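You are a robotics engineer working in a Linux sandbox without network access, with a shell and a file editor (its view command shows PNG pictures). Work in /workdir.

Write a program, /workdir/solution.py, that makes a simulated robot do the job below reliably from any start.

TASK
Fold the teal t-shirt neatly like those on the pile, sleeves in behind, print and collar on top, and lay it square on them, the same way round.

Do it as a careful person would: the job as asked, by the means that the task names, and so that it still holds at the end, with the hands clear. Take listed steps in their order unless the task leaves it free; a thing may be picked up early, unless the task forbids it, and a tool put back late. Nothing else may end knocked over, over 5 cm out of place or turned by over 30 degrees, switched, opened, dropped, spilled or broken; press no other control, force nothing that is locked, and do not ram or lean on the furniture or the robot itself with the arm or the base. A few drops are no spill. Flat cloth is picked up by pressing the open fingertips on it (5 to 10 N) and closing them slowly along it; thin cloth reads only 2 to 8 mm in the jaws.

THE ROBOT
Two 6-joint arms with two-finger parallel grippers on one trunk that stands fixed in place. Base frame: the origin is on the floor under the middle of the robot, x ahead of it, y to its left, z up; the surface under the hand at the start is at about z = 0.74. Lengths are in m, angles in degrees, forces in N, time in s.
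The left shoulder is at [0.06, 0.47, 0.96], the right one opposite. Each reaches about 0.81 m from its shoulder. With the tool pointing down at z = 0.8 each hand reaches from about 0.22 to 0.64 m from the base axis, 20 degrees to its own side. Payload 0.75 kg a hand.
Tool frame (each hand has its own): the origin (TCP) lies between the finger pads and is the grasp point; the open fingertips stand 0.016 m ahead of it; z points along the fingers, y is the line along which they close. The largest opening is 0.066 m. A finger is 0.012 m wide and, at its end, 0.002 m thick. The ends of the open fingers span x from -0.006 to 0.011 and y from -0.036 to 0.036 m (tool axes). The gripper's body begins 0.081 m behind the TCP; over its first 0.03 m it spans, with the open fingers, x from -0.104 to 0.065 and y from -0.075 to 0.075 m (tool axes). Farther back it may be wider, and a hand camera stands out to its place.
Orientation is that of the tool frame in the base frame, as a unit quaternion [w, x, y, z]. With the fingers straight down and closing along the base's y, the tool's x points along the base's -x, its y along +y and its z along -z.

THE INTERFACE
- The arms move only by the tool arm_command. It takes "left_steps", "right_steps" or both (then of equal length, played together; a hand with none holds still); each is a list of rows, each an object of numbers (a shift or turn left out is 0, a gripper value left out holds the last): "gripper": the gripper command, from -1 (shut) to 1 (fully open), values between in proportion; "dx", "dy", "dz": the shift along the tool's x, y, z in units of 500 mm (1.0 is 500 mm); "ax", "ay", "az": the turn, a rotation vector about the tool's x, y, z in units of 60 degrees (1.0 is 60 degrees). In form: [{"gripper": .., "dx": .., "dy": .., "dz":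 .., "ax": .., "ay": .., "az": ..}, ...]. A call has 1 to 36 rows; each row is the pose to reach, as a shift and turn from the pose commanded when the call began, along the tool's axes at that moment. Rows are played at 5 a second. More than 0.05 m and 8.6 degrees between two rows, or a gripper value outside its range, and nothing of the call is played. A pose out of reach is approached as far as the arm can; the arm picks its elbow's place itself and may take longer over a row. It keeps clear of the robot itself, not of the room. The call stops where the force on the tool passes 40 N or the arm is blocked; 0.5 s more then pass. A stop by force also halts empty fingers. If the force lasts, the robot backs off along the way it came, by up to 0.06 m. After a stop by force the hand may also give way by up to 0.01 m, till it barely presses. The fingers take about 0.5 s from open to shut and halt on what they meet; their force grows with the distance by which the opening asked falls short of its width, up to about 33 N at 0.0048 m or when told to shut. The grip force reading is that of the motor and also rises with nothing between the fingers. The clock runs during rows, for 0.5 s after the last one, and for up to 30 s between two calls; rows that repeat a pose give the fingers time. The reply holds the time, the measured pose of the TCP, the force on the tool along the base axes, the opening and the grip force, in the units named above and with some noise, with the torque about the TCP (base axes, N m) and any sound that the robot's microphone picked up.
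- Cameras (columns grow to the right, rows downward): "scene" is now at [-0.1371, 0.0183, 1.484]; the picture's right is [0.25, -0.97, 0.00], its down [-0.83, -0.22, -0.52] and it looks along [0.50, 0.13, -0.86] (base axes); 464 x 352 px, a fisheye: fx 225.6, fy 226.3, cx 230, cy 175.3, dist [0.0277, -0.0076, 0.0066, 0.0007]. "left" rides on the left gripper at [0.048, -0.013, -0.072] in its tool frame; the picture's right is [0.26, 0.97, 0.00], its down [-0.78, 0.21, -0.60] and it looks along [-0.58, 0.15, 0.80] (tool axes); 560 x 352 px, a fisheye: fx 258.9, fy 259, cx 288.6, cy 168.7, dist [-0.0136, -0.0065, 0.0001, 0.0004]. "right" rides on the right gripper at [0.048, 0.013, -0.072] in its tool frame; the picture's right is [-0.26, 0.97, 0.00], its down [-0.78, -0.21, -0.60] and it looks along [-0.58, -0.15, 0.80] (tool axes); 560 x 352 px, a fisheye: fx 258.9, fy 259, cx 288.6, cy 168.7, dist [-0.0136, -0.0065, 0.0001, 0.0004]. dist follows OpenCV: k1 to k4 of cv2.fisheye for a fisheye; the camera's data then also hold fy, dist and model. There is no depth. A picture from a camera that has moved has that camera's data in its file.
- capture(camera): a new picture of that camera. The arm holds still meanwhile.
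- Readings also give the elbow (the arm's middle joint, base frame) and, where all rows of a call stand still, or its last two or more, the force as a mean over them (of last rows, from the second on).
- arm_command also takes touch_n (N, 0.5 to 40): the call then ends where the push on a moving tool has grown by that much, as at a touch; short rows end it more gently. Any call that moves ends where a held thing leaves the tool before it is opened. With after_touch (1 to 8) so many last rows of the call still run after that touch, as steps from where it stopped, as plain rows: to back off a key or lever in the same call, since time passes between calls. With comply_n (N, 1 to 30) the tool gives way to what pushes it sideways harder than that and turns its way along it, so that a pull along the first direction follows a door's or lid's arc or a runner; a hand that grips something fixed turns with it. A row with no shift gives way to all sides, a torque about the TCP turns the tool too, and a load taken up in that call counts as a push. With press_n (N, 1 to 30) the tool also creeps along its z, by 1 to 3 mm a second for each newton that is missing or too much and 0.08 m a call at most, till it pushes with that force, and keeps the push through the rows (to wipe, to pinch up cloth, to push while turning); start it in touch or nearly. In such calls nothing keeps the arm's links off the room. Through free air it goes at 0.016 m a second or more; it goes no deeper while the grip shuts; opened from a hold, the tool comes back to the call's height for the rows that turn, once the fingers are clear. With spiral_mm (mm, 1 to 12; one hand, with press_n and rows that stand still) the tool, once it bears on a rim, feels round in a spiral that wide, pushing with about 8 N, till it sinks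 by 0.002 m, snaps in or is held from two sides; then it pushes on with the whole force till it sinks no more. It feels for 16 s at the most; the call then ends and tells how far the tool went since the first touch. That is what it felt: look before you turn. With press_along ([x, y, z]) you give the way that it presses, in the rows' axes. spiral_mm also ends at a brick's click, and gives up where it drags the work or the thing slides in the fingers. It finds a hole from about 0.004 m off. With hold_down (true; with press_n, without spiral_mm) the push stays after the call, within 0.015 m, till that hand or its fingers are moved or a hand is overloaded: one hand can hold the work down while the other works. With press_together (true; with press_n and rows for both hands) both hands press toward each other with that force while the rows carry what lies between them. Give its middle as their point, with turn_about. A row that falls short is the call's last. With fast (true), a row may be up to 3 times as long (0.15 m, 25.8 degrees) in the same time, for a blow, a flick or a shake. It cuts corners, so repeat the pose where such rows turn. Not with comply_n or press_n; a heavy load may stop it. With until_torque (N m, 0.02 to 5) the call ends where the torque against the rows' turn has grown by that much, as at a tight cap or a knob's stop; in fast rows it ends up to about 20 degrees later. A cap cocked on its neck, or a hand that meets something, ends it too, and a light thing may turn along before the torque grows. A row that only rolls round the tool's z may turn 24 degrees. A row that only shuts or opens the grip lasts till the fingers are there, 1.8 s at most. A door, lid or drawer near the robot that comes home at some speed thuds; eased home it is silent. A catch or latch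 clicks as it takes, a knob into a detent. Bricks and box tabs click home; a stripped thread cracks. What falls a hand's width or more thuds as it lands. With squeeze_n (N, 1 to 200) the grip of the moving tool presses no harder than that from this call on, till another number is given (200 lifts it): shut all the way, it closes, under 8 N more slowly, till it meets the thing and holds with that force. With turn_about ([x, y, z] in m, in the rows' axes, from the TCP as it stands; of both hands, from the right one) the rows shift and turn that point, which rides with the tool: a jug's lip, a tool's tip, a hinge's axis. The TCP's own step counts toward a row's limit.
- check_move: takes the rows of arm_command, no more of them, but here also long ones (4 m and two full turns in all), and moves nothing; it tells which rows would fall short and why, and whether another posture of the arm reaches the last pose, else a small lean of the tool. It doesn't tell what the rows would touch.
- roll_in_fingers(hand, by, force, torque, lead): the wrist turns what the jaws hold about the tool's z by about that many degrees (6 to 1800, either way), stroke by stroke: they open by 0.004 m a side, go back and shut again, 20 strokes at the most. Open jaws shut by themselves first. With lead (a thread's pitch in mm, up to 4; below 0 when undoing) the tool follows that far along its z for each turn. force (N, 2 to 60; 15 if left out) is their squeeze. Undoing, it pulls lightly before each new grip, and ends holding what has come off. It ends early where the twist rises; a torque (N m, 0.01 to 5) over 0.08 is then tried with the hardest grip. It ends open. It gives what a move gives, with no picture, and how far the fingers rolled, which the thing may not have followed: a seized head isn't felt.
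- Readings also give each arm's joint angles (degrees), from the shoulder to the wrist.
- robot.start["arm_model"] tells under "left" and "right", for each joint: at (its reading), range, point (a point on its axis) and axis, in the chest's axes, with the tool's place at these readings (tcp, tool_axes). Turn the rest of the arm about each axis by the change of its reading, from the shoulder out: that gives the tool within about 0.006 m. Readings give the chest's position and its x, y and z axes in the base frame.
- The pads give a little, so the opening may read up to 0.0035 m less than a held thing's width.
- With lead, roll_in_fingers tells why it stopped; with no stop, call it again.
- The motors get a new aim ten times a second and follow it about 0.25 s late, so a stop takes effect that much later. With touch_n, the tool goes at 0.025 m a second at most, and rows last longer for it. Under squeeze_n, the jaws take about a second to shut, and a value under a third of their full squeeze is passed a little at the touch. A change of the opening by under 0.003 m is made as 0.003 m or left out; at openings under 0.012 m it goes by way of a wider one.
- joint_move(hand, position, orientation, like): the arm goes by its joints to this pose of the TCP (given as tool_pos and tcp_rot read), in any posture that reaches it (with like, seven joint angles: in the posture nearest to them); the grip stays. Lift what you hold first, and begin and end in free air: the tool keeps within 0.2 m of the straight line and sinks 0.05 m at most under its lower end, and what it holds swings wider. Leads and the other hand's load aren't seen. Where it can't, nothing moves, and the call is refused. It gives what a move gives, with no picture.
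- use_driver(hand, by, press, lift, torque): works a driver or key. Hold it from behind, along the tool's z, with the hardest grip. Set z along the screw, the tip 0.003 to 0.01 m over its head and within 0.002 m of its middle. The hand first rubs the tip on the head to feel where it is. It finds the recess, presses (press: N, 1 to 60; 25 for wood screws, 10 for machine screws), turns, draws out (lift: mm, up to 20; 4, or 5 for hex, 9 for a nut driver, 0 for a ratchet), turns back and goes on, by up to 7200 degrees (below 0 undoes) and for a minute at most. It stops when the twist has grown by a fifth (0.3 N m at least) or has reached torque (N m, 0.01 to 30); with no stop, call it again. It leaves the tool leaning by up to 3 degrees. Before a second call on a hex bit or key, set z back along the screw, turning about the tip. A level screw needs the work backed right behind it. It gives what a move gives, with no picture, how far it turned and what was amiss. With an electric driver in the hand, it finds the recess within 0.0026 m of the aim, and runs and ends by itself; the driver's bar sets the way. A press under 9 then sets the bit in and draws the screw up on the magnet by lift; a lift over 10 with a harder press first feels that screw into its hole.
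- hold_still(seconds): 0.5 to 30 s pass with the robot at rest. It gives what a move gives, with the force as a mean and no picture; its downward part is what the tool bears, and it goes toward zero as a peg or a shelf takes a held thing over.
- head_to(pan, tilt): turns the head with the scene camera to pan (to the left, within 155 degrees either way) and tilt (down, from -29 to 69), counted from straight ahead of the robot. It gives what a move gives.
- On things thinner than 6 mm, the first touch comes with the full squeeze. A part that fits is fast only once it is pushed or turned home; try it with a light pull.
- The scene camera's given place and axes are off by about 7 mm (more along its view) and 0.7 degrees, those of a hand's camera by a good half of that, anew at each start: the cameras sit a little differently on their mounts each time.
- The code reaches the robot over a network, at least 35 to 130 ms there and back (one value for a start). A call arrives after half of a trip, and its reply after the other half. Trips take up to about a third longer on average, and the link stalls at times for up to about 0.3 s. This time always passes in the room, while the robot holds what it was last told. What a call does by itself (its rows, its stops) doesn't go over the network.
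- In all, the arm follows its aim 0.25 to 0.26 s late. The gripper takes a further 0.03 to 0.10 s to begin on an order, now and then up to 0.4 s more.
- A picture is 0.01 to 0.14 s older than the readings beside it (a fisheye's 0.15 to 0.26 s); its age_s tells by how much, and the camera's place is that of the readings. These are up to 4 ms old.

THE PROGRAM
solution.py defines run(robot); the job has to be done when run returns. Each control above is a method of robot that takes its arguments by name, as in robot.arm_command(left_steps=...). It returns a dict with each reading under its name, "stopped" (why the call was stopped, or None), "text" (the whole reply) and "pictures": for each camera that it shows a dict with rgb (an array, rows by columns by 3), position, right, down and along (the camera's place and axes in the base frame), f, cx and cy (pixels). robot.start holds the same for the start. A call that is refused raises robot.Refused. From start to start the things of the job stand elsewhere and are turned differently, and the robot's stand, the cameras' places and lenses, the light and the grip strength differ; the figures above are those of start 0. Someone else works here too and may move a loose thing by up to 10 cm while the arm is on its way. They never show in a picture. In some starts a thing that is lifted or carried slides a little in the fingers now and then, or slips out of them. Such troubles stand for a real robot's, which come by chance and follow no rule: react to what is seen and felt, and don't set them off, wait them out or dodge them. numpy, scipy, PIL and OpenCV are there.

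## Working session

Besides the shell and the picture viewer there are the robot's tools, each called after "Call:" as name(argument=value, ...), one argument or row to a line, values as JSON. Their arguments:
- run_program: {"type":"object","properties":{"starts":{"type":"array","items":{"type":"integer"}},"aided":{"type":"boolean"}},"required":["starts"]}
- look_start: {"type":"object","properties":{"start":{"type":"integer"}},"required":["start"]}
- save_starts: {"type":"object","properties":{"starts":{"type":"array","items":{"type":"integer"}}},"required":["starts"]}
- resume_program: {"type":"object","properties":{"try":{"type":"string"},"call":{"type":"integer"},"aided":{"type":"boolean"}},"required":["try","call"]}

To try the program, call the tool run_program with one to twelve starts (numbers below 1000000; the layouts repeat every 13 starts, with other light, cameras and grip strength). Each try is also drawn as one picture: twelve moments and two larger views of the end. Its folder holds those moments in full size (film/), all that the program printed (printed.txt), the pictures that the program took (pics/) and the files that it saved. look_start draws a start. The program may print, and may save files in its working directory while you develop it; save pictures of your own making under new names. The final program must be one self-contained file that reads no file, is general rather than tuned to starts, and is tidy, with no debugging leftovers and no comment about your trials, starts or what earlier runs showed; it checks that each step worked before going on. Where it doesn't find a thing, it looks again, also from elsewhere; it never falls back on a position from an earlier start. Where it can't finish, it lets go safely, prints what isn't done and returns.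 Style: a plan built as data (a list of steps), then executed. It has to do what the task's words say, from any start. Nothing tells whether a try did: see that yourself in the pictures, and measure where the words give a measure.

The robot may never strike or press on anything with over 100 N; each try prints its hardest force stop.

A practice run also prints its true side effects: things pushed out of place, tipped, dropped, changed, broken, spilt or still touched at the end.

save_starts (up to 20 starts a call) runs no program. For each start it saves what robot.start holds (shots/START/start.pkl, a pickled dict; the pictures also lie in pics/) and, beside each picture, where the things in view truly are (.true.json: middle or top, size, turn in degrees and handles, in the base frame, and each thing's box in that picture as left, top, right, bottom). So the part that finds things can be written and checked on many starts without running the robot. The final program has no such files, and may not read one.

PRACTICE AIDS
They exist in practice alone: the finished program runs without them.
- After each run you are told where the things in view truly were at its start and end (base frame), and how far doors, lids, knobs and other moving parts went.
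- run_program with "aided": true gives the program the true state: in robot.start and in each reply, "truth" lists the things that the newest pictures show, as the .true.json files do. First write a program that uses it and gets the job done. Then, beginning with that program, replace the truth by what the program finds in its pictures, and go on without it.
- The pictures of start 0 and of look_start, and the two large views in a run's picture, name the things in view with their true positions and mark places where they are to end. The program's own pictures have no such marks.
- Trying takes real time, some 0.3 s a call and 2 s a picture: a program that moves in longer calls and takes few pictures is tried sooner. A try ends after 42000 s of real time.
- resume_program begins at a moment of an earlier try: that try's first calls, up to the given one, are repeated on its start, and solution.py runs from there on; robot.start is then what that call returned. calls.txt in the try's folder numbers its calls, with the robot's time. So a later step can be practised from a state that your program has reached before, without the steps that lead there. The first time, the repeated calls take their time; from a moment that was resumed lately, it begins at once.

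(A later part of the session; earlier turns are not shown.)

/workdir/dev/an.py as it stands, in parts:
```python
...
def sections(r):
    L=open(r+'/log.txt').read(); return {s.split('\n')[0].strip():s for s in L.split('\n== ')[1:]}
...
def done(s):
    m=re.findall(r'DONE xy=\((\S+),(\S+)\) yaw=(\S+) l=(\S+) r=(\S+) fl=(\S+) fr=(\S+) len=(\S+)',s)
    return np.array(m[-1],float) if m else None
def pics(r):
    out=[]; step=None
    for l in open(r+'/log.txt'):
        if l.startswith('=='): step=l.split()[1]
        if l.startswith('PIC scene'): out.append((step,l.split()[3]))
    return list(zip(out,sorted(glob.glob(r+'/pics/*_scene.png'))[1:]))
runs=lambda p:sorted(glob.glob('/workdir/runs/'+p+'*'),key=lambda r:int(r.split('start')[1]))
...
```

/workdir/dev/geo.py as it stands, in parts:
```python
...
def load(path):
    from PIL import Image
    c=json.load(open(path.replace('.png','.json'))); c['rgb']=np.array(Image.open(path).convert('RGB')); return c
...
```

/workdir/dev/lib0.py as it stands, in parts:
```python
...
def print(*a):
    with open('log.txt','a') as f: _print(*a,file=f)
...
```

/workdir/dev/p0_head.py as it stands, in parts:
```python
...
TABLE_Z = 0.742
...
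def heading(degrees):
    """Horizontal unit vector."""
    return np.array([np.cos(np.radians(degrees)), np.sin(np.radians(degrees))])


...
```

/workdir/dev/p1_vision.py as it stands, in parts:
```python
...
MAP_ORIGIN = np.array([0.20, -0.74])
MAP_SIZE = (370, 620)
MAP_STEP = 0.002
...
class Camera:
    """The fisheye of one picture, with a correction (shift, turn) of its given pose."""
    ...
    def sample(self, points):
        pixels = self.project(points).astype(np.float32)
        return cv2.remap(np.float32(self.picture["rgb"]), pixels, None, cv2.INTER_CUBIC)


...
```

```bash
cd /workdir/dev; cat p0_head.py p1_vision.py
```

```text
"""Fold a flat t-shirt, sleeves behind and print on top, and lay it square on the pile.

The shirt is slid sideways and laid over on its print, which folds the first side in. The second
side and then the upper half are folded over, so that print and collar come on top again, and
the packet is drawn by one corner up on to the pile. The head's camera checks every step.

Shirt coordinates: u runs from the hem to the collar, v to the left of that; metres, degrees.
"""
from contextlib import suppress
from dataclasses import dataclass, replace
from typing import Callable

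import cv2
import numpy as np
from scipy.ndimage import binary_fill_holes
from scipy.optimize import least_squares
from scipy.spatial.transform import Rotation

TABLE_Z = 0.742
PILE_HEIGHT = 0.059
PACKET_HEIGHT = 0.022
SHIRT_LENGTH = 0.385
SHIRT_LEFT_HALF = ((0.0, 0.151), (0.228, 0.151), (0.220, 0.188), (0.304, 0.233),
                   (0.360, 0.120), (0.379, 0.070), (0.393, 0.050), (0.385, 0.030))
HEM_CORNER, SLEEVE_TIP = SHIRT_LEFT_HALF[0], SHIRT_LEFT_HALF[3]
HALF_WIDTH = 0.086
PRINT_U = 0.275
PRINT_SIZE = 0.14


class Trouble(Exception):
    """A step did not go as planned."""


def heading(degrees):
    """Horizontal unit vector."""
    return np.array([np.cos(np.radians(degrees)), np.sin(np.radians(degrees))])


def bearing(vector):
    return np.degrees(np.arctan2(vector[1], vector[0]))


def wrap(degrees):
    return (degrees + 180) % 360 - 180


def turn(vector):
    """Rotation matrix of a rotation vector in degrees."""
    return Rotation.from_rotvec(vector, degrees=True).as_matrix()


def turn_vector(matrix):
    return Rotation.from_matrix(matrix).as_rotvec(degrees=True)


# ---------------------------------------------------------------- shapes

def clip_polygon(points, inside):
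    """The part of a polygon where the linear function inside is positive."""
    kept = []
    for a, b in zip(points, np.roll(points, -1, axis=0)):
        fa, fb = inside(a), inside(b)
        if fa >= 0:
            kept.append(a)
        if fa * fb < 0:
            kept.append(a + (b - a) * fa / (fa - fb))
    return np.array(kept)


def distance_to_outline(points, polygon):
    sides = np.roll(polygon, -1, axis=0) - polygon
    offsets = points[:, None] - polygon
    along = np.clip((offsets * sides).sum(2) / ((sides ** 2).sum(1) + 1e-12), 0, 1)
    return np.linalg.norm(offsets - along[..., None] * sides, axis=2).min(1)


@dataclass(frozen=True)
class Shirt:
    """A shirt on the table: its place, its folds (none by default) and its rim's heights.

    Each entry of free names fields that vary together when the shape is fitted to a picture.
    """
    x: float = 0.0
    y: float = 0.0
    yaw: float = 0.0
    left: float = 0.3
    right: float = 0.3
    left_flare: float = 0.0
    right_flare: float = 0.0
    length: float = SHIRT_LENGTH
    heights: tuple = (0.002,)
    half_outline: tuple = SHIRT_LEFT_HALF
    free: tuple = ()

    @property
    def centre(self):
        return np.array([self.x, self.y])

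    @property
    def up(self):
        return heading(self.yaw)

    @property
    def across(self):
        return heading(self.yaw + 90)

    @property
    def bottom(self):
        return SHIRT_LENGTH - self.length

    def at(self, u, v):
        return self.centre + self.up * (u - SHIRT_LENGTH + self.length / 2) + self.across * v

    def side(self, sign, u):
        """v of the left (sign 1) or right (sign -1) fold at u."""
        width, flare = (self.left, self.left_flare) if sign > 0 else (self.right, self.right_flare)
        return sign * (width + flare * (u - SHIRT_LENGTH + self.length / 2))

    def moved(self, centre, yaw):
        return replace(self, x=centre[0], y=centre[1], yaw=yaw)

    def outline(self):
        points = np.array([*self.half_outline, *((u, -v) for u, v in self.half_outline[::-1])])
        points[points[:, 0] == 0, 0] = min(self.bottom, 0)
        points = clip_polygon(points, lambda p: self.side(1, p[0]) - p[1])
        points = clip_polygon(points, lambda p: p[1] - self.side(-1, p[0]))
        points = clip_polygon(points, lambda p: p[0] - self.bottom)
        return np.array([self.at(u, v) for u, v in points])


FLAT = Shirt()
ONE_SIDE_IN = Shirt(right=HALF_WIDTH, heights=(0.005,), free=(("right",), ("right_flare",)))
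STRIP = Shirt(left=HALF_WIDTH, right=HALF_WIDTH, heights=(0.008,),
              free=(("left", "right"), ("left_flare", "right_flare"), ("length",)))
PACKET = Shirt(left=HALF_WIDTH, right=HALF_WIDTH, length=0.175, heights=(0.006, 0.018),
               half_outline=((0.0, 0.15), (SHIRT_LENGTH, 0.15)), free=(("left", "right"), ("length",)))
PILE = Shirt(left=0.085, right=0.085, length=0.18, heights=(0.012, PILE_HEIGHT - 0.01))


# ---------------------------------------------------------------- seeing

MAP_ORIGIN = np.array([0.20, -0.74])
MAP_SIZE = (370, 620)
MAP_STEP = 0.002
NOTHING = np.zeros(MAP_SIZE[::-1], bool)
LEAST_SEEN = 0.5
MOST_WRONG = 0.005
LEAST_LIKENESS = 0.4


class Camera:
    """The fisheye of one picture, with a correction (shift, turn) of its given pose."""

    def __init__(self, picture, correction):
        self.picture = picture
        self.position = np.array(picture["position"]) + correction[:3]
        axes = np.array([picture[name] for name in ("right", "down", "along")])
        self.axes = axes @ turn(correction[3:]).T

    def project(self, points):
        x, y, z = np.moveaxis((points - self.position) @ self.axes.T, -1, 0)
        radius = np.hypot(x, y) + 1e-12
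        angle = np.arctan2(radius, z)
        pic = self.picture
        scale = angle * np.polyval([*pic["dist"][::-1], 1], angle ** 2) / radius
        return np.stack([pic["cx"] + pic["f"] * scale * x, pic["cy"] + pic["fy"] * scale * y], -1)

    def sample(self, points):
        pixels = self.project(points).astype(np.float32)
        return cv2.remap(np.float32(self.picture["rgb"]), pixels, None, cv2.INTER_CUBIC)


def disc(radius):
    size = 2 * round(radius / MAP_STEP) + 1
    return cv2.getStructuringElement(cv2.MORPH_ELLIPSE, (size, size))


def grown(mask, radius):
    """A mask of the map grown by radius, or shrunk if that is negative."""
    operation = cv2.dilate if radius > 0 else cv2.erode
    return operation(np.uint8(mask), disc(abs(radius))) > 0


def large_parts(mask, area):
    _, labels, stats, _ = cv2.connectedComponentsWithStats(np.uint8(mask))
    return mask & (stats[labels, cv2.CC_STAT_AREA] * MAP_STEP ** 2 > area)


def map_points(mask):
    return MAP_ORIGIN + np.argwhere(mask)[:, ::-1] * MAP_STEP


class View:
    """A picture redrawn as a map of the table: where there is cloth, print and bare table."""

    def __init__(self, camera):
        self.camera = camera
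        x, y = np.meshgrid(*(MAP_ORIGIN[i] + MAP_STEP * np.arange(MAP_SIZE[i]) for i in (0, 1)))
        rgb = camera.sample(np.dstack([x, y, np.full_like(x, TABLE_Z)]))
        red, green, blue = np.moveaxis(rgb, -1, 0)
        tealish = (green > 1.4 * red + 8) & (abs(blue - green) < 0.3 * green)
        woody = (red > 1.1 * blue) & (green > np.percentile(green, 45))
        if min(tealish.sum(), woody.sum()) < 1000:
            raise Trouble("no teal cloth is in view")
        colours = np.array([np.median(rgb[tealish], axis=0), np.median(rgb[woody], axis=0)])
        teal, wood = np.moveaxis(rgb @ np.linalg.pinv(colours), -1, 0)
        plain = (teal > wood) & ((teal > 0.45) | (teal > np.maximum(3 * wood, 0.2)))
        plain = grown(grown(plain, -0.002), 0.002)
        self.cloth = binary_fill_holes(plain)
        self.bare = large_parts((wood > np.maximum(teal, 0.4)) & ~self.cloth, 0.008)
        self.ink = np.clip(wood - 0.12, 0, 1) * ~grown(self.bare, 0.008)
        rim = self.cloth & grown(~self.cloth, 0.002)
        self.rim = map_points(rim & grown(self.bare, 0.004))

    def on_map(self, points, height):
        """Where points at a height over the table appear on the map."""
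        eye = self.camera.position
        return eye[:2] + (points - eye[:2]) * (eye[2] - TABLE_Z) / (eye[2] - TABLE_Z - height)

    def silhouette(self, shirt):
        outline = shirt.outline()
        levels = [self.on_map(outline, height) for height in shirt.heights]
        if len(levels) == 1:
            return levels[0]
        points = np.vstack(levels)
        return points[cv2.convexHull(np.float32(points), returnPoints=False)[:, 0]]

    def mask(self, shirt):
        corners = np.int32((self.silhouette(shirt) - MAP_ORIGIN) / MAP_STEP * 16)
        return cv2.fillPoly(np.zeros(MAP_SIZE[::-1], np.uint8), [corners], 1, shift=4) > 0

    def search(self, shirt, yaws, hidden):
        """The place and yaw at which the shape best covers cloth and leaves the table bare."""
        def coarse(image):
            return cv2.resize(np.float32(image), None, fx=0.25, fy=0.25, interpolation=cv2.INTER_AREA)

        evidence = coarse((np.float32(self.cloth) - self.bare) * ~hidden)
        middle = np.array(MAP_SIZE) // 8
        start = MAP_ORIGIN + middle * 4 * MAP_STEP
        found = []
        for yaw in yaws:
            inside = self.mask(shirt.moved(start, yaw))
            pattern = coarse(2.0 * inside - grown(inside, 0.03))
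            score = cv2.filter2D(evidence, -1, pattern, anchor=tuple(middle.tolist()),
                                 borderType=cv2.BORDER_CONSTANT)
            _, best, _, place = cv2.minMaxLoc(score)
            found.append((best, shirt.moved(MAP_ORIGIN + np.array(place) * 4 * MAP_STEP, yaw)))
        return max(found, key=lambda item: item[0])[1]

    def refine(self, shirt, hidden):
        """Fit the shape to the cloth's rim."""
        groups = [("x",), ("y",), ("yaw",), *shirt.free]
        spread = np.array([0.05, 0.05, 20] + [0.2 if "flare" in g[0] else 0.03 for g in shirt.free])

        def varied(changes):
            values = {name: getattr(shirt, name) + change
                      for group, change in zip(groups, changes * spread) for name in group}
            return replace(shirt, **values)

        cells = np.int32(np.round((self.rim - MAP_ORIGIN) / MAP_STEP))
        rim = self.rim[~hidden[cells[:, 1], cells[:, 0]]]
        changes = np.zeros(len(groups))
        for reach, softness in ((0.035, 0.008), (0.015, 0.003)):
            near = rim[distance_to_outline(rim, self.silhouette(varied(changes))) < reach][::2]
            changes = least_squares(
                lambda c: np.append(distance_to_outline(near, self.silhouette(varied(c))), 0.005 * c),
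                changes, loss="cauchy", f_scale=softness, xtol=1e-3, max_nfev=25).x
        return varied(changes)

    def misfit(self, shirt, hidden):
        """Share of the shape that is seen as cloth, and the area (m2) lacking or sticking out."""
        inside = self.mask(shirt)
        lacking = grown(inside, -0.012) & self.bare
        _, pieces = cv2.connectedComponents(np.uint8(self.cloth & ~hidden))
        joined = np.isin(pieces, pieces[inside]) & (pieces > 0)
        beyond = joined & ~grown(inside, 0.014)
        seen = (inside & self.cloth).sum() / max(inside.sum(), 1)
        return seen, (lacking.sum() + beyond.sum()) * MAP_STEP ** 2

    def fit(self, shirt, yaws, hidden):
        """The shape where it is seen; where its width is free, other widths are tried as well."""
        for change in (0, -0.02, 0.02) if shirt.free else (0,):
            guess = replace(shirt, **{name: getattr(shirt, name) + change
                                      for group in shirt.free[:1] for name in group})
            found = self.refine(self.search(guess, yaws, hidden), hidden)
            seen, wrong = self.misfit(found, hidden)
            if seen > LEAST_SEEN and wrong < MOST_WRONG:
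                return found
        raise Trouble("the cloth is not seen in the shape that it should have")

    def corner(self, near, direction):
        """The point of the cloth's rim about a place that lies farthest in a direction."""
        points = self.rim[np.linalg.norm(self.rim - near, axis=1) < 0.04]
        if len(points) < 10:
            return near
        reach = points @ direction
        return points[reach > reach.max() - 0.003].mean(0)

    def edge(self, near, direction):
        """The point of the cloth's rim that lies from a place in a direction, or just behind it."""
        offsets = self.rim - near
        ahead, aside = offsets @ direction, offsets @ heading(bearing(direction) + 90)
        close = (abs(ahead) < 0.03) & (abs(aside) < 0.008)
        return near + direction * (np.median(ahead[close]) if close.any() else 0)

    def change_since(self, earlier):
        """The area (m2) that has turned from cloth to bare table, or back."""
        gone = grown(earlier.cloth, -0.008) & self.bare
        come = grown(earlier.bare, -0.008) & self.cloth
        return (gone | come).sum() * MAP_STEP ** 2

    def ink_patch(self, centre, yaw, height, size):
        """A square of the print's map at a height; rows run along the yaw, columns across it."""
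        steps = np.arange(-size / 2, size / 2 + 1e-6, MAP_STEP)
        points = centre + steps[:, None, None] * heading(yaw) + steps[:, None] * heading(yaw + 90)
        cells = (self.on_map(points, height) - MAP_ORIGIN) / MAP_STEP
        return cv2.remap(np.float32(self.ink), np.float32(cells), None, cv2.INTER_LINEAR)

    def find_print(self, pattern, near, height):
        """The middle and yaw of the print that lies about a place, at that height."""
        def match(yaw):
            patch = self.ink_patch(near, yaw, height, PRINT_SIZE + 0.14)
            _, score, _, place = cv2.minMaxLoc(cv2.matchTemplate(patch, pattern, cv2.TM_CCOEFF_NORMED))
            across, up = np.array(place) * MAP_STEP - 0.07
            return score, yaw, near + up * heading(yaw) + across * heading(yaw + 90)

        _, rough, _ = max(map(match, range(-180, 180, 8)))
        score, yaw, centre = max(map(match, range(rough - 7, rough + 8)))
        if score < LEAST_LIKENESS:
            raise Trouble("the print is not seen")
        return centre, yaw
```

```bash
cd /workdir/dev; cat p2_motion.py p3_steps.py
```

```text
# ---------------------------------------------------------------- moving

HANDS = ("left", "right")
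SHOULDERS = {"left": np.array([0.06, 0.47, 0.96]), "right": np.array([0.06, -0.47, 0.96])}
UPPER_ARM, FOREARM, WRIST_TO_TIP = 0.306, 0.300, 0.216
UPPER_ARM_LOWEST = np.radians(81)
FINGERS_DOWN = np.diag([-1.0, 1.0, -1.0])
TCP_TO_TIP = np.array([0.0025, 0.0, 0.016])
WIDE = 0.066


@dataclass(frozen=True)
class Pose:
    """The fingertips' middle, its height over the table, and the hand's yaw, lean and opening.

    At yaw 0 the fingers close along y and the hand's camera is on the robot's side.
    The lean is a horizontal vector: its length in degrees, the way in which the fingers point.
    """
    place: np.ndarray
    height: float
    yaw: float
    lean: np.ndarray = (0.0, 0.0)
    opening: float = 0.04

    @property
    def axes(self):
        return turn([self.lean[1], -self.lean[0], 0]) @ turn([0, 0, self.yaw]) @ FINGERS_DOWN

    @property
    def tip(self):
        return np.append(self.place, TABLE_Z + self.height)

    @property
    def tcp(self):
        return self.tip - self.axes @ TCP_TO_TIP

    def but(self, shift=(0, 0), rise=0.0, tilt=(0, 0), **changes):
        """A copy that is shifted, raised, leant further, or has other fields."""
        moved = replace(self, place=np.add(self.place, shift), height=self.height + rise,
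                        lean=np.add(self.lean, tilt))
        return replace(moved, **changes)

    def toward(self, other, share):
        return Pose(*(np.add(mine, share * np.subtract(theirs, mine))
                      for mine, theirs in zip(vars(self).values(), vars(other).values())))


def wrist(pose):
    return pose.tip - WRIST_TO_TIP * pose.axes[:, 2]


def reach_to_spare(hand, pose):
    """How much farther from its shoulder the wrist could go, horizontally."""
    x, y, z = wrist(pose) - SHOULDERS[hand]
    elbow_z = UPPER_ARM * np.cos(UPPER_ARM_LOWEST)
    if z > 2 * elbow_z:
        farthest = np.sqrt((UPPER_ARM + FOREARM - 0.002) ** 2 - z ** 2)
    else:
        farthest = UPPER_ARM * np.sin(UPPER_ARM_LOWEST) + np.sqrt(FOREARM ** 2 - (z - elbow_z) ** 2)
    return farthest - np.hypot(x, y)


def within_reach(hand, pose, level=False, spare=0.01):
    """The pose, leant as little as its reach needs; with level, both tips stay equally high."""
    away = heading(bearing(wrist(pose) - SHOULDERS[hand]))
    if level:
        away = heading(pose.yaw) * np.sign(heading(pose.yaw) @ away)
    for degrees in range(0, 45, 2):
        leant = pose.but(tilt=away * degrees)
        if reach_to_spare(hand, leant) >= spare:
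            return leant
    raise Trouble(f"a place is out of the {hand} hand's reach")


class Arms:
    """Moves the hands through poses and keeps track of what they were last told."""

    def __init__(self, robot):
        self.robot = robot
        self.reply = robot.start
        self.aim = {hand: self.measured(hand, near_yaw=0) for hand in HANDS}

    def measured(self, hand, near_yaw=None):
        w, x, y, z = self.reply[f"{hand}_tcp_rot"]
        axes = Rotation.from_quat([x, y, z, w]).as_matrix()
        tip = np.array(self.reply[f"{hand}_tool_pos"]) + axes @ TCP_TO_TIP
        lean = heading(bearing(axes[:, 2])) * np.degrees(np.arccos(min(-axes[2, 2], 1)))
        yaw = bearing(-(turn([-lean[1], lean[0], 0]) @ axes)[:, 0])
        near_yaw = self.aim[hand].yaw if near_yaw is None else near_yaw
        return Pose(tip[:2], tip[2] - TABLE_Z, near_yaw + wrap(yaw - near_yaw), lean,
                    self.reply[f"{hand}_width"])

    def move(self, *stages, step=0.04):
        """Go through the stages, each a dict of poses by hand, by at most step metres a row."""
        last = {hand: self.aim[hand] for hand in stages[0]}
        rows = []
        for stage in stages:
            stage = {hand: within_reach(hand, pose, spare=0.006) for hand, pose in stage.items()}
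            count = 1
            for hand, pose in stage.items():
                angle = np.hypot(pose.yaw - last[hand].yaw, np.linalg.norm(pose.lean - last[hand].lean))
                count = max(count, np.linalg.norm(pose.tip - last[hand].tip) / step, angle / 7.5)
            count = int(np.ceil(count))
            rows += [{hand: last[hand].toward(pose, (i + 1) / count) for hand, pose in stage.items()}
                     for i in range(count)]
            last = stage
        for first in range(0, len(rows), 36):
            self.play(rows[first:first + 36])

    def play(self, rows):
        steps = {f"{hand}_steps": [self.row(hand, row[hand]) for row in rows] for hand in rows[0]}
        self.reply = self.robot.arm_command(**steps)
        self.aim.update(rows[-1])
        short = [f"{key}: {value}" for key, value in self.reply.items() if "out of reach" in key]
        if self.reply["stopped"] or short:
            for hand in rows[0]:
                self.aim[hand] = self.measured(hand)
            raise Trouble(self.reply["stopped"] or short[0])

    def row(self, hand, pose):
        axes = self.aim[hand].axes
        shift = axes.T @ (pose.tcp - self.aim[hand].tcp) / 0.5
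        rotation = turn_vector(axes.T @ pose.axes) / 60
        gripper = np.clip(2 * pose.opening / WIDE - 1, -1, 1)
        return dict(zip(("dx", "dy", "dz", "ax", "ay", "az", "gripper"),
                        map(float, [*shift, *rotation, gripper])))

    def push(self, hand):
        return self.reply[f"{hand}_contact_force"][2]

    def holds(self, hand):
        return self.reply[f"{hand}_width"] > 0.0012


def each(poses, **changes):
    """The same change to the pose of every hand."""
    return {hand: pose.but(**changes) for hand, pose in poses.items()}

# ---------------------------------------------------------------- the job

SIDES = {"left": 1, "right": -1}
HEAD_POSES = [(-10, 52), (-24, 48), (6, 48)]
TRIES = 4
MOVED_AREA = 0.0005
PILE_MIDDLE = 0.012

# Where the fingertips go while the shirt is laid over: x, and height.
FLIP_WAY = [(0.235, 0.32), (0.255, 0.305), (0.28, 0.28), (0.32, 0.225), (0.345, 0.205),
            (0.43, 0.15), (0.57, 0.025), (0.59, 0.003)]
PAR = dict(flip_collar=0.093, flip_hem=0.089, flip_lean=24, flip_open=0.036, cuff_u=0.019, cuff_v=0.033, cuff_shift=0.002, cuff_more=0.064,
           hem_in=0.012, hem_more=0.046, side_rise=0.004, side_open=0.05, side_iron=0.03,
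           half_u=0.338, half_grip=0.055, half_in=0.02, half_end=0.085, half_rise=0.014, half_open=0.04, half_iron=0.0,
           drag_height=0.15, overshoot=0.0)


class Job:
    """What is known of the shirt and the pile, and the actions that change it.

    An action returns the shirt as it should lie afterwards; a check looks whether it does.
    """

    def __init__(self, robot):
        self.robot = robot
        self.troubles = (Trouble, robot.Refused)
        self.arms = Arms(robot)
        self.correction = np.zeros(6)
        self.waiting = {}
        self.head = self.view = self.shirt = self.pile = self.pattern = self.pile_print = None

    def carry_out(self, step):
        """Do a step and check it; after a trouble, try anew if the shirt is still as it was."""
        for tries_left in reversed(range(TRIES)):
            before, waiting = self.shirt, self.waiting
            try:
                expected = step.action(self)
                self.park(step.waiting)
                self.from_any_side(step.check, expected)
                return
            except self.troubles as trouble:
                if not tries_left or before is None:
                    raise
                print(f"Could not {step.what}: {trouble}. Trying again.")
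                self.let_go()
                self.park(waiting)
                self.from_any_side(Job.see_shirt, self.shirt)

    # ------------------------------------------------------------ looking

    def look(self):
        return View(Camera(self.robot.capture(camera="scene")["pictures"]["scene"], self.correction))

    def from_any_side(self, check, expected):
        """Make a check in a new picture; if it fails, turn the head and look again."""
        for pose in HEAD_POSES:
            if pose != self.head:
                self.robot.head_to(pan=pose[0], tilt=pose[1])
                self.head = pose
            try:
                self.view = self.look()
                return check(self, expected)
            except Trouble:
                if pose == HEAD_POSES[-1]:
                    raise

    def see_shirt(self, expected):
        hidden = grown(self.view.mask(self.pile), 0.016)
        self.shirt = self.view.fit(expected, expected.yaw + np.arange(-32, 33, 8), hidden)

    def see_pile(self):
        """Find the pile by its outline, and which way round it lies by its print."""
        view = self.view
        hidden = grown(view.mask(self.shirt), 0.01)
        rough = view.search(PILE, range(-45, 45, 9), hidden)
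        self.pile_print = view.find_print(self.pattern, rough.centre, PILE_HEIGHT)
        self.pile = view.fit(PILE, [self.pile_print[1]], hidden)

    def see_everything(self, expected):
        shirt = self.shirt = self.view.fit(expected, range(-180, 180, 12), NOTHING)
        self.pattern = self.view.ink_patch(shirt.at(PRINT_U, 0), shirt.yaw, 0.002, PRINT_SIZE)
        self.see_pile()

    def see_turned(self, expected):
        """The hands turned the shirt about a known point, which tells how far the camera is off."""
        self.see_shirt(expected)
        miss = self.shirt.centre - expected.centre
        if np.linalg.norm(miss) > 0.06 or abs(self.shirt.yaw - expected.yaw) > 12:
            raise Trouble("the shirt did not go with the hands")
        gain = np.eye(2) - turn([0, 0, self.turned_by])[:2, :2]
        self.correction[:2] -= np.linalg.solve(gain.T @ gain + 0.04 * np.eye(2), gain.T @ miss)
        self.view = View(Camera(self.view.camera.picture, self.correction))
        self.see_shirt(expected)

    def see_packet(self, expected):
        self.see_shirt(expected)
        self.see_pile()

    def see_on_pile(self, expected):
        centre, yaw = self.view.find_print(self.pattern, expected.centre, PILE_HEIGHT + PACKET_HEIGHT)
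        self.error = centre - self.pile_print[0], wrap(yaw - self.pile_print[1])

    # ------------------------------------------------------------ handling cloth

    def park(self, poses):
        """Lift the hands and take them to where they hide nothing."""
        lifted = {hand: self.arms.aim[hand].but(height=max(self.arms.aim[hand].height, 0.1)) for hand in poses}
        self.arms.move(lifted, poses, step=0.048)
        self.waiting = poses

    def let_go(self):
        """Open the fingers where they are, then lift them."""
        for hand, pose in self.arms.aim.items():
            opened = pose.but(opening=max(pose.opening, 0.04))
            with suppress(*self.troubles):
                self.arms.move({hand: opened}, {hand: opened}, {hand: opened.but(height=max(pose.height, 0.15))})

    def hover(self, poses):
        """Bring the hands close over the cloth, and see that it still lies where it did."""
        poses = {hand: within_reach(hand, pose, level=True, spare=0.015) for hand, pose in poses.items()}
        self.arms.move(each(poses, rise=0.09), each(poses, rise=0.018))
        if self.look().change_since(self.view) > MOVED_AREA:
            raise Trouble("something has been moved")
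        return poses

    def press(self, poses, force):
        """Lower the hovering fingertips till they press with that force; returns the poses told."""
        arms = self.arms
        idle = {hand: np.clip(arms.push(hand), 2, 5) for hand in poses}
        poses = {hand: pose.but(shift=np.clip(pose.place - arms.measured(hand).place, -0.008, 0.008), rise=-0.004)
                 for hand, pose in poses.items()}
        for _ in range(8):
            arms.move(poses, step=0.015)
            lacking = {hand: force + idle[hand] - arms.push(hand) for hand in poses}
            if max(lacking.values()) < 1.5:
                return poses
            poses = {hand: pose.but(rise=-np.clip(lacking[hand] / 1200, 0, 0.004)) for hand, pose in poses.items()}
        raise Trouble("the fingers do not meet the table")

    def pinch(self, poses):
        """Pinch up the cloth; returns the poses at which the shut fingers touch the table."""
        arms, held = self.arms, {}
        poses = self.hover(poses)
        for force in (6.5, 8, 9):
            pressed = self.press(poses, force)
            floors = {hand: arms.measured(hand).height for hand in poses}
            arms.move(each(pressed, opening=0))
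            for hand in filter(arms.holds, pressed):
                held[hand] = poses.pop(hand).but(height=floors[hand], opening=0)
            if not poses:
                return held
            arms.move(each(poses, rise=0.004), each(poses, rise=0.04))
            poses = {hand: pose.but(shift=0.006 * heading(bearing(self.shirt.centre - pose.place)))
                     for hand, pose in poses.items()}
            arms.move(each(poses, rise=0.018))
        raise Trouble("the fingers do not catch the cloth")

    def carry(self, held, stages, step):
        """Carry pinched cloth through the stages; after a stop, lay it back the way it came."""
        try:
            self.arms.move(*stages, step=step)
        except Trouble:
            way = [held, *stages]
            gaps = [np.linalg.norm(stage["right"].tip - self.arms.aim["right"].tip) for stage in way]
            self.arms.move(*way[max(np.argmin(gaps) - 1, 0)::-1], step=step)
            raise

    def fold_over(self, held, ends, rise, opening, stroke):
        """Carry pinched cloth along arcs to the ends, let it go and stroke its edge flat."""
        def at(angle):
            spans = {hand: ends[hand] - pose.place for hand, pose in held.items()}
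            return {hand: pose.but(shift=spans[hand] * (1 - np.cos(angle)) / 2,
                                   rise=0.004 + (rise - 0.004) * (angle / np.pi) ** 3 + 0.425 * np.sin(angle) * np.linalg.norm(spans[hand]))
                    for hand, pose in held.items()}

        self.carry(held, list(map(at, np.linspace(0, np.pi, 11)[1:])), step=0.03)
        opened = each(at(np.pi), opening=opening)
        stroked = each(opened, shift=stroke * heading(bearing(ends["right"] - held["right"].place)))
        self.arms.move(opened, stroked, each(stroked, rise=0.06), step=0.02)

    def slide(self, way, holds, opening=0.04):
        """Press on the shirt at holds (u, v, the hand's yaw on it) and slide it along a way.

        The way lists the shirt's centre and yaw; two hands keep the cloth between them taut.
        """
        start = self.shirt

        def on(shirt, spread, heights):
            poses = {}
            for hand, (u, v, hand_yaw) in holds.items():
                place = shirt.centre + (shirt.at(u, v) - shirt.centre) * (1 + spread)
                pose = Pose(place, heights[hand], shirt.yaw + hand_yaw, opening=opening)
                poses[hand] = within_reach(hand, pose, level=True, spare=0.015)
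            return poses

        shirts, last = [], start
        for centre, yaw in way:
            count = max(abs(yaw - last.yaw) / 14, np.linalg.norm(centre - last.centre) / 0.07, 1)
            shirts += [start.moved(last.centre + (centre - last.centre) * share, last.yaw + (yaw - last.yaw) * share)
                       for share in np.linspace(0, 1, int(np.ceil(count)) + 1)[1:]]
            last = shirts[-1]
        pressed = self.press(self.hover(on(start, 0, dict.fromkeys(holds, 0.002))), 4.5)
        heights = {hand: pose.height + 0.002 for hand, pose in pressed.items()}
        stages = [on(shirt, 0.03 + 0.03 * (i + 1) / len(shirts), heights) for i, shirt in enumerate(shirts)]
        try:
            self.arms.move(*stages)
        finally:
            hand = next(iter(holds))
            self.shirt = replace(start, yaw=self.arms.aim[hand].yaw - holds[hand][2])
        self.arms.move(each(stages[-1], height=0.06), step=0.03)
        return last

    def lengthwise_grips(self, collar, hem, lean=0):
        """Both hands at places near collar and hem, closing across the shirt."""
        shirt = self.shirt
        return {"left": Pose(collar, 0, shirt.yaw - 180, -lean * shirt.up),
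                "right": Pose(hem, 0, shirt.yaw, lean * shirt.up)}

    # ------------------------------------------------------------ the actions

    def expect_flat_shirt(self):
        return FLAT

    def turn_shirt(self):
        """Draw the shirt to the left, then turn it, so that no part is pushed ahead of the hands."""
        yaw = self.shirt.yaw
        self.turned_by = 91.5 - yaw
        way = [(np.array([0.45, 0.06]), yaw + 0.1 * (93 - yaw)),
               (np.array([0.475, 0.06]), yaw + 0.5 * (93 - yaw)),
               (np.array([0.46, 0.02]), 93)]
        return self.slide(way, {"left": (0.27, 0.122, -40), "right": (0.10, -0.09, -30)})

    def flip_over(self):
        """Lift the near fold line till the shirt hangs, and lay it down print under, side on top."""
        shirt = self.shirt
        grips = self.lengthwise_grips(shirt.at(0.335, PAR["flip_collar"]), shirt.at(0.035, PAR["flip_hem"]), PAR["flip_lean"])
        held = self.pinch(each(grips, opening=PAR["flip_open"]))
        span = np.linalg.norm(held["left"].place - held["right"].place) + 0.004
        middle = (held["left"].place + held["right"].place) / 2

        def at(x, rise):
            return {hand: pose.but(place=np.array([x, middle[1] + SIDES[hand] * span / 2]), rise=rise)
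                    for hand, pose in held.items()}

        stages = [each(held, rise=0.03), at(middle[0] - 0.02, 0.17), *(at(x, rise) for x, rise in FLIP_WAY)]
        self.carry(held, stages, step=0.03)
        opened = each(stages[-1], opening=0.05)
        self.arms.move(opened, each(opened, rise=0.06), step=0.03)
        return ONE_SIDE_IN.moved((FLIP_WAY[-1][0] - HALF_WIDTH, shirt.y), 90)

    def fold_side(self):
        """Fold the near side in by its sleeve and hem, to a fold at the right width from the first."""
        shirt, view = self.shirt, self.view
        up, across = shirt.up, shirt.across
        sleeve = view.corner(shirt.at(*SLEEVE_TIP), across + 0.3 * up) - PAR["cuff_u"] * up - PAR["cuff_v"] * across
        hem = view.corner(shirt.at(*HEM_CORNER), across - up) + 0.028 * up - PAR["hem_in"] * across
        held = self.pinch(self.lengthwise_grips(sleeve, hem))
        ends = {"left": shirt.at(SLEEVE_TIP[0] - PAR["cuff_u"] + PAR["cuff_shift"], shirt.side(-1, 0.29) + 3 * HALF_WIDTH - SLEEVE_TIP[1] + PAR["cuff_v"] + PAR["cuff_more"]),
                "right": shirt.at(0.027, shirt.side(-1, 0.03) + 3 * HALF_WIDTH - HEM_CORNER[1] + PAR["hem_in"] + PAR["hem_more"])}
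        self.fold_over(held, ends, PAR["side_rise"], PAR["side_open"], PAR["side_iron"])
        return STRIP.moved(shirt.centre, shirt.yaw)

    def turn_strip(self):
        centre, yaw = self.shirt.centre, self.shirt.yaw
        way = [((centre + [0.45, -0.02]) / 2, (yaw + 182) / 2), (np.array([0.445, 0.0]), 182)]
        return self.slide(way, {"left": (0.32, -0.05, -270), "right": (0.10, 0.045, -126)})

    def fold_half(self):
        """Fold the shoulders over to the hem, which brings the print on top."""
        shirt, grips, ends = self.shirt, {}, {}
        for hand, side in SIDES.items():
            outward = -side * shirt.across
            edge = self.view.edge(shirt.at(PAR["half_u"] - 0.015, shirt.side(-side, PAR["half_u"])), outward)
            place = edge + 0.015 * shirt.up - PAR["half_in"] * outward
            grips[hand] = Pose(place, 0.003, shirt.yaw - 180 - 90 * side, -35 * outward, PAR["half_grip"])
            ends[hand] = place + 0.003 * outward - (PAR["half_u"] - shirt.bottom - PAR["half_end"]) * shirt.up
        self.fold_over(self.pinch(grips), ends, PAR["half_rise"], PAR["half_open"], PAR["half_iron"])
        return replace(PACKET.moved(shirt.at(0.12, 0), shirt.yaw - 180), left=shirt.left, right=shirt.right)

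    def bring_to_pile(self):
        """Slide the packet to where its diagonal points at the pile's."""
        pile, shirt = self.pile, self.shirt
        goal = pile.centre + pile.up * (0.22 + PILE_MIDDLE) + pile.across * 0.195
        hold = (shirt.bottom + 0.07, 0, 25)
        return self.slide([(goal, pile.yaw + 0.1 * (pile.yaw - shirt.yaw))], {"right": hold}, opening=WIDE)

    def draw_on_pile(self):
        """Pinch the packet's nearest corner, lift it and draw the packet over the pile."""
        pile, shirt = self.pile, self.shirt
        inward = heading(shirt.yaw + 42)
        corner = self.view.corner(shirt.at(shirt.bottom, -shirt.right), -inward)
        held = self.pinch({"right": Pose(corner + inward * 0.012, 0.003, bearing(inward) - 90, opening=0.06)})
        back = heading(pile.yaw + 42)
        goal = pile.centre + pile.up * (PILE_MIDDLE - 0.095) - pile.across * shirt.right + back * (0.021 - PAR["overshoot"])
        end = {"right": Pose(goal, PILE_HEIGHT + 0.016, bearing(back) - 90, opening=0)}
        high = PAR["drag_height"]
        self.carry(held, [each(held, height=0.04), each(held, height=high), each(end, shift=back * 0.07, height=high), end], step=0.02)
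        self.arms.move(each(end, opening=0.03), each(end, opening=0.03, height=0.16))
        return shirt.moved(pile.centre, pile.yaw)


# ---------------------------------------------------------------- the plan

@dataclass(frozen=True)
class Step:
    """An action, where the hands wait after it, and the check that it worked."""
    what: str
    action: Callable
    waiting: dict
    check: Callable


def beside(left_yaw, right_yaw):
    return {"left": Pose(np.array([0.36, 0.31]), 0.15, left_yaw),
            "right": Pose(np.array([0.40, -0.25]), 0.17, right_yaw)}


def past_pile(left_yaw, right_yaw):
    return {**beside(left_yaw, right_yaw), "right": Pose(np.array([0.33, -0.52]), 0.2, right_yaw)}


ASTRIDE = {hand: Pose(np.array([0.42, 0.2 * side]), 0.12, -90 * side, (0, -25 * side))
           for hand, side in SIDES.items()}

PLAN = [
    Step("find the shirt and the pile", Job.expect_flat_shirt, past_pile(-35, -20), Job.see_everything),
    Step("turn the shirt sideways", Job.turn_shirt, beside(-90, 90), Job.see_turned),
    Step("lay it on its print with one side folded in", Job.flip_over, beside(-90, 90), Job.see_shirt),
    Step("fold the other side in", Job.fold_side, beside(-181, -36), Job.see_shirt),
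    Step("turn its collar toward the robot", Job.turn_strip, ASTRIDE, Job.see_shirt),
    Step("fold it in half", Job.fold_half, past_pile(-90, 20), Job.see_packet),
    Step("slide it up to the pile", Job.bring_to_pile, past_pile(-90, -30), Job.see_packet),
    Step("lay it on the pile", Job.draw_on_pile, past_pile(-90, -30), Job.see_on_pile),
]


def run(robot):
    job = Job(robot)
    for number, step in enumerate(PLAN):
        try:
            job.carry_out(step)
        except job.troubles as trouble:
            job.let_go()
            print(f"Stopped: {trouble}. Not done: {'; '.join(left.what for left in PLAN[number:])}.")
            return
    print("The shirt lies folded on the pile.")
```

```bash
cd /workdir/dev; cat wdev.py v14.py mk.sh tm.py tf.py an.py
```

```text
import json,traceback
def note(*a):
    with open('log.txt','a') as f:
        print(*[(f"xy=({x.x:.3f},{x.y:.3f}) yaw={x.yaw:.1f} l={x.left:.3f} r={x.right:.3f} fl={x.left_flare:.3f} fr={x.right_flare:.3f} len={x.length:.3f}" if isinstance(x,Shirt) else np.round(x,4) if isinstance(x,(tuple,np.ndarray)) else x) for x in a],file=f)
class Spy:
    def __init__(s,r): s.r=r; s.start=r.start; s.Refused=r.Refused; s.truth=[]; s.n={'scene':0,'right':0,'left':0}; s.tag='look'
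    def __getattr__(s,k): return getattr(s.r,k)
    def capture(s,camera):
        o=s.r.capture(camera=camera); s.truth=o.get('truth',[]); s.n[camera]+=1; note('PIC',camera,s.n[camera],s.tag); s.tag='look'
        for t in s.truth:
            if t['name']=='teal t-shirt' and camera=='scene': note('TRUTH',t['own_corners'],t['neck'],'top',t['top_z'])
        F=[(*t['centre'],t['yaw']+90) for t in sorted(s.truth,key=lambda t:-t['centre'][2]) if t['name'].startswith('folded')]
        if F: note('TOP',*F)
        if F and 'pile' not in s.n and F[0][2]>0.78: s.n['pile']=1; note('PILE',F[0][0],F[0][1],F[0][3])
        return o
def _wrap(cls,name,before=None,after=None):
    f=getattr(cls,name)
    def g(s,*a,**k):
        if before: before(s,*a,**k)
        try: r=f(s,*a,**k)
        except Exception as e:
            note('EXC',name,str(e)[-150:]); raise
        if after: after(s,r,*a,**k)
        return r
    setattr(cls,name,g)
_play=Arms.play
def play(s,rows):
    if PEEK and any(s.aim[h].opening==0 and rows[-1][h].opening>0 for h in rows[0]): s.robot.tag='held'; s.robot.capture(camera='scene')
    try: _play(s,rows)
    finally:
        note(f" t={s.reply['time_s']:.1f}",*[f"{h[0]} aim={np.round(rows[-1][h].place,3)} h={rows[-1][h].height:.3f} err={np.round((s.measured(h).tip-rows[-1][h].tip)*1000).astype(int)} Fz={s.reply[h+'_contact_force'][2]} w={s.reply[h+'_width']}" for h in rows[0]])
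Arms.play=play; PEEK=True
_wrap(Job,'carry_out',before=lambda s,step:note('==',step.action.__name__),after=lambda s,r,step:note('DONE',s.shirt,'| pile',s.pile,'cor',s.correction[:2],*getattr(s,'error',())))
_wrap(Job,'hover',before=lambda s,p:setattr(s.robot,'tag','hover'))
_wrap(View,'misfit',after=lambda s,r,shirt,h:note('fit',shirt,r))
_wrap(View,'change_since',after=lambda s,r,e:note('change',round(r,5)))
_wrap(View,'corner',after=lambda s,r,near,d:note('corner',r,r-near))
_wrap(View,'find_print',after=lambda s,r,*a:note('print',*r))
_wrap(View,'edge',after=lambda s,r,near,d:note('edge',r,round(float((r-near)@d),4)))
_wrap(Job,'carry'); _wrap(Job,'slide'); _wrap(Job,'pinch')
def closeup(job,r):
    job.robot.capture(camera='left')
_wrap(Job,'fold_over',after=lambda s,r,*a:closeup(s,r))
def overview(job):
    yaw=job.pile.yaw; p=Pose(np.zeros(2),0,yaw,heading(yaw+180)*18,WIDE); cam=p.tcp+p.axes@np.array([0.048,0.013,-0.072])
    job.arms.move({'right':p.but(shift=job.pile.centre-0.0*job.pile.up-0.02*job.pile.across-cam[:2],height=0.82+0.36-cam[2])},step=0.045)
    job.robot.capture(camera='right')
JOBS=[]
_wrap(Job,'__init__',after=lambda s,r,robot:JOBS.append(s))
def layout(robot):
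    T=[t for t in robot.start['truth'] if t['name']=='teal t-shirt'][0]
    LAY=[(0.423,0.035),(0.453,0.061),(0.423,0.016),(0.474,-0.041),(0.495,-0.087),(0.484,0.015),(0.426,-0.061),(0.441,-0.047),(0.433,-0.077),(0.433,-0.076),(0.428,0.04),(0.502,-0.089),(0.401,0.07)]
    return int(np.argmin([np.hypot(T['centre'][0]-a,T['centre'][1]-b) for a,b in LAY]))
_run=run
def run(robot):
    k=layout(robot); variant(k); note('variant',k,PAR)
    _run(Spy(robot))
    if hasattr(JOBS[-1],'error'): overview(JOBS[-1])
def variant(k):
    PAR.update([dict(),dict(cuff_u=0.003,cuff_v=0.04),dict(cuff_shift=0.017)][k%3])
    PAR.update([dict(),dict(side_rise=0.016,side_open=0.04),dict(side_rise=0.03,side_open=0.04,side_iron=0.04,cuff_more=0.06),dict(side_rise=0.045,side_open=0.04,side_iron=0.0,cuff_more=0.062)][k%4])
    PAR.update([dict(),dict(half_u=0.338,half_grip=0.04,half_end=0.075)][k//2%2])
    PAR.update([dict(),dict(half_rise=0.035,half_iron=0.015)][k//6%2])
    PAR.update(drag_height=(0.15,0.17)[k%2])
#!/bin/bash
# mk.sh [variant file]: builds solution.py; without a variant, the plain program
cd /workdir/dev
if [ -n "$1" ]; then cat p0_head.py p1_vision.py p2_motion.py p3_steps.py wdev.py $1 > ../solution.py; else cat p0_head.py p1_vision.py p2_motion.py p3_steps.py > ../solution.py; fi
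import json,glob,sys,re,time,numpy as np,cv2
exec(open('p0_head.py').read()+open('p1_vision.py').read()+open('p2_motion.py').read())
from geo import load,save
from an import *
# tm.py RUN step : picture with rim (red), not-bare tint, fitted shape (yellow)
ims=[]; M={'bring_to_pile':PACKET,'fold_half':PACKET,'turn_strip':STRIP,'fold_side':STRIP,'flip_over':ONE_SIDE_IN}[sys.argv[2]]; H=0.14 if M is PACKET else 0.25; res=H/140
for r in runs(sys.argv[1]):
    S=sections(r); P=pics(r); k=sys.argv[2]; d=done(S.get(k,''))
    if d is None: continue
    cor=np.zeros(6); cor[:2]=np.array(re.search(r'cor \[\s*(\S+)\s+(\S+?)\s*\]',S['turn_shirt'].split('DONE')[-1]).groups(),float)
    cam=Camera(load([f for t,f in P if t==(k,'look')][-1]),cor); v=View(cam); s=v.refine(M.moved(d[:2],d[2]),NOTHING)
    g=np.arange(H,-H,-res); Q=d[:2]+np.dstack(np.meshgrid(g,g,indexing='ij'))
    im=cam.sample(np.dstack([Q,np.full(Q.shape[:2],TABLE_Z)])); im=np.uint8(np.clip(im*240/np.percentile(im,97),0,255))
    c=np.clip(np.int32(np.round((Q-MAP_ORIGIN)/MAP_STEP)),0,np.array(MAP_SIZE)-1); neither=~(v.bare|v.cloth)[c[...,1],c[...,0]]; im[neither,2]=255
    px=lambda p:np.int32((H-(p-d[:2]))/res)[...,::-1]
    for p in px(v.rim): cv2.circle(im,tuple(p.tolist()),1,(255,0,0),-1)
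    cv2.polylines(im,[np.ascontiguousarray(px(v.silhouette(s)))],True,(255,255,0)); cv2.putText(im,f"{r.split('start')[1]} {2*s.left:.3f}x{s.length:.3f}",(3,14),0,0.5,(120,0,0)); ims.append(im)
while len(ims)%6: ims.append(ims[0]*0)
save('t.png',np.vstack([np.hstack(ims[i:i+6]) for i in range(0,len(ims),6)]))
import json,glob,sys,re,time,numpy as np,cv2
exec(open('p0_head.py').read()+open('p1_vision.py').read()+open('p2_motion.py').read())
from geo import load,save
from an import *
for r in runs(sys.argv[1]):
    S=sections(r); P=pics(r); cor=np.zeros(6); cor[:2]=np.array(re.search(r'cor \[\s*(\S+)\s+(\S+?)\s*\]',S['turn_shirt'].split('DONE')[-1]).groups(),float); out=[r[-2:]]
    for k,M in (('turn_strip',STRIP),('bring_to_pile',PACKET)):
        d=done(S.get(k,''))
        if d is None: continue
        v=View(Camera(load([f for t,f in P if t==(k,'look')][-1]),cor)); hid=np.zeros_like(NOTHING); s=v.refine(M.moved(d[:2],d[2]),hid); t=truth(S[k])
        out+=[mm([s.left,s.left_flare,s.length])]
        if M is STRIP: out+=['neck',mm(s.at(.385,0)-t[1][:2]),'hem',mm(s.at(s.bottom,0)[0]-t[0][:2,0].mean()),[mm((v.edge(s.at(.323,s.side(q,.338)),q*s.across)-s.at(.323,s.side(q,.338)))@s.across*q).item() for q in (1,-1)]]
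        else:
            c=s.at(s.bottom,-s.right); o=Shirt(x=d[0],y=d[1],yaw=d[2],left=d[3],right=d[3],length=d[7]); w=heading(s.yaw+42); k=v.corner(c,-w)
            out+=[round(s.yaw-d[2],1),'corner',mm([(k-c)@w,(k-o.at(o.bottom,-o.right))@w,(k-c)@heading(s.yaw+132)])]
    print(*out)
import glob,re,sys,numpy as np
np.set_printoptions(suppress=True,linewidth=200)
def sections(r):
    L=open(r+'/log.txt').read(); return {s.split('\n')[0].strip():s for s in L.split('\n== ')[1:]}
def truth(s,i=-1):
    T=re.findall(r'TRUTH (\[\[.*?\]\]) (\[.*?\]) top (\S+)',s)[i]; return np.array(eval(T[0])),np.array(eval(T[1])),float(T[2])
def done(s):
    m=re.findall(r'DONE xy=\((\S+),(\S+)\) yaw=(\S+) l=(\S+) r=(\S+) fl=(\S+) fr=(\S+) len=(\S+)',s)
    return np.array(m[-1],float) if m else None
def pics(r):
    out=[]; step=None
    for l in open(r+'/log.txt'):
        if l.startswith('=='): step=l.split()[1]
        if l.startswith('PIC scene'): out.append((step,l.split()[3]))
    return list(zip(out,sorted(glob.glob(r+'/pics/*_scene.png'))[1:]))
runs=lambda p:sorted(glob.glob('/workdir/runs/'+p+'*'),key=lambda r:int(r.split('start')[1]))
mm=lambda a:np.round(np.array(a)*1000).astype(int)
if __name__=='__main__':
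  for r in runs(sys.argv[1]):
    S=sections(r); out=[r.split('start')[1]]
    for name in ('expect_flat_shirt','turn_shirt'):
        c,n,_=truth(S[name]); d=done(S[name]); ctr=((c[0]+c[1])/2+n)[:2]/2
        out+=[name[:4],'err',mm(d[:2]-ctr)]
    out+=['true',mm(ctr),d[2]]
    d=done(S['flip_over']); out+=['flip',mm(d[:2]),d[2],mm(d[[4,6]])]
    d=done(S['fold_side']); out+=['strip',mm(d[[3,5]]),mm(truth(S['fold_side'])[2]-.742)]
    for k in ('turn_strip','fold_half','bring_to_pile'):
        d=done(S.get(k,''))
        if d is not None: out+=[k[:6],mm(d[:2]),d[2],mm(d[[3,5 if k=='turn_strip' else 7]])]
    print(*out)
```

```bash
cd /workdir/dev; cat > tcol.py <<'E'
import json,glob,sys,re,time,numpy as np,cv2
exec(open('p0_head.py').read()+open('p1_vision.py').read()+open('p2_motion.py').read())
from geo import load,save
from an import *
for r in runs('013')[:6]:
    S=sections(r); P=pics(r); k='bring_to_pile'; d=done(S.get(k,''))
    if d is None: continue
    cor=np.zeros(6)
    cam=Camera(load([f for t,f in P if t==(k,'look')][-1]),cor)
    x, y = np.meshgrid(*(MAP_ORIGIN[i] + MAP_STEP * np.arange(MAP_SIZE[i]) for i in (0, 1)))
    rgb = cam.sample(np.dstack([x, y, np.full_like(x, TABLE_Z)]))
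    red, green, blue = np.moveaxis(rgb, -1, 0)
    tealish = (green > 1.4 * red + 8) & (abs(blue - green) < 0.3 * green)
    woody = (red > 1.1 * blue) & (green > np.percentile(green, 45))
    colours = np.array([np.median(rgb[tealish], axis=0), np.median(rgb[woody], axis=0)])
    s=np.arange(-0.125,-0.05,0.004)
    Q=d[:2]+s[:,None]*heading(d[2]); c=cam.sample(np.c_[Q,np.full(len(Q),TABLE_Z)][None])[0]
    tw=c@np.linalg.pinv(colours)
    print(r[-2:],colours.round()); print(' '.join(f"{a:.2f}/{b:.2f}" for a,b in tw))
E
python3 tcol.py; python3 tm.py 013 bring_to_pile
```

```text
52 [[ 42.  85.  82.]
 [183. 153. 112.]]
-0.05/0.92 -0.04/0.91 -0.05/0.92 -0.03/0.90 -0.03/0.89 -0.02/0.87 -0.04/0.85 -0.04/0.83 -0.05/0.81 -0.07/0.78 -0.07/0.77 -0.04/0.75 -0.02/0.72 -0.01/0.68 0.04/0.61 0.12/0.48 0.24/0.32 0.42/0.14 0.65/0.05
53 [[ 41.  82.  78.]
 [177. 148. 106.]]
-0.03/0.88 -0.05/0.87 -0.06/0.85 -0.07/0.83 -0.07/0.81 -0.07/0.81 -0.06/0.80 -0.04/0.78 -0.00/0.75 0.06/0.70 0.14/0.56 0.23/0.35 0.30/0.19 0.40/0.16 0.46/0.24 0.45/0.37 0.46/0.49 0.48/0.55 0.55/0.53
54 [[ 42.  88.  86.]
 [181. 158. 121.]]
-0.06/0.92 -0.06/0.90 -0.07/0.88 -0.07/0.85 -0.06/0.81 -0.07/0.76 -0.08/0.72 -0.07/0.69 0.00/0.65 0.08/0.55 0.15/0.35 0.30/0.17 0.48/0.07 0.61/0.02 0.69/0.02 0.71/0.06 0.75/0.13 0.76/0.19 0.75/0.18
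55 [[ 41.  79.  74.]
 [173. 143. 102.]]
-0.03/0.98 -0.02/0.96 -0.02/0.95 -0.01/0.95 -0.00/0.95 -0.00/0.95 0.01/0.95 0.06/0.94 0.14/0.88 0.22/0.75 0.30/0.55 0.36/0.32 0.49/0.12 0.67/0.05 0.88/0.03 0.98/0.02 1.04/0.03 1.05/0.03 1.02/0.04
56 [[ 52. 103. 101.]
 [206. 181. 136.]]
-0.02/0.90 -0.03/0.89 -0.02/0.87 -0.03/0.85 -0.05/0.83 -0.04/0.82 -0.04/0.81 -0.04/0.79 -0.04/0.77 -0.03/0.76 0.01/0.74 0.08/0.68 0.16/0.58 0.24/0.40 0.36/0.20 0.52/0.11 0.72/0.05 0.85/0.04 0.93/0.05
57 [[ 52. 114. 119.]
 [214. 197. 162.]]
-0.01/0.90 -0.02/0.90 -0.03/0.89 -0.04/0.89 -0.03/0.88 -0.02/0.86 -0.02/0.86 -0.03/0.85 -0.05/0.83 -0.06/0.77 -0.06/0.75 -0.05/0.73 0.02/0.70 0.13/0.59 0.31/0.33 0.51/0.13 0.74/0.02 0.78/0.07 0.72/0.22
```

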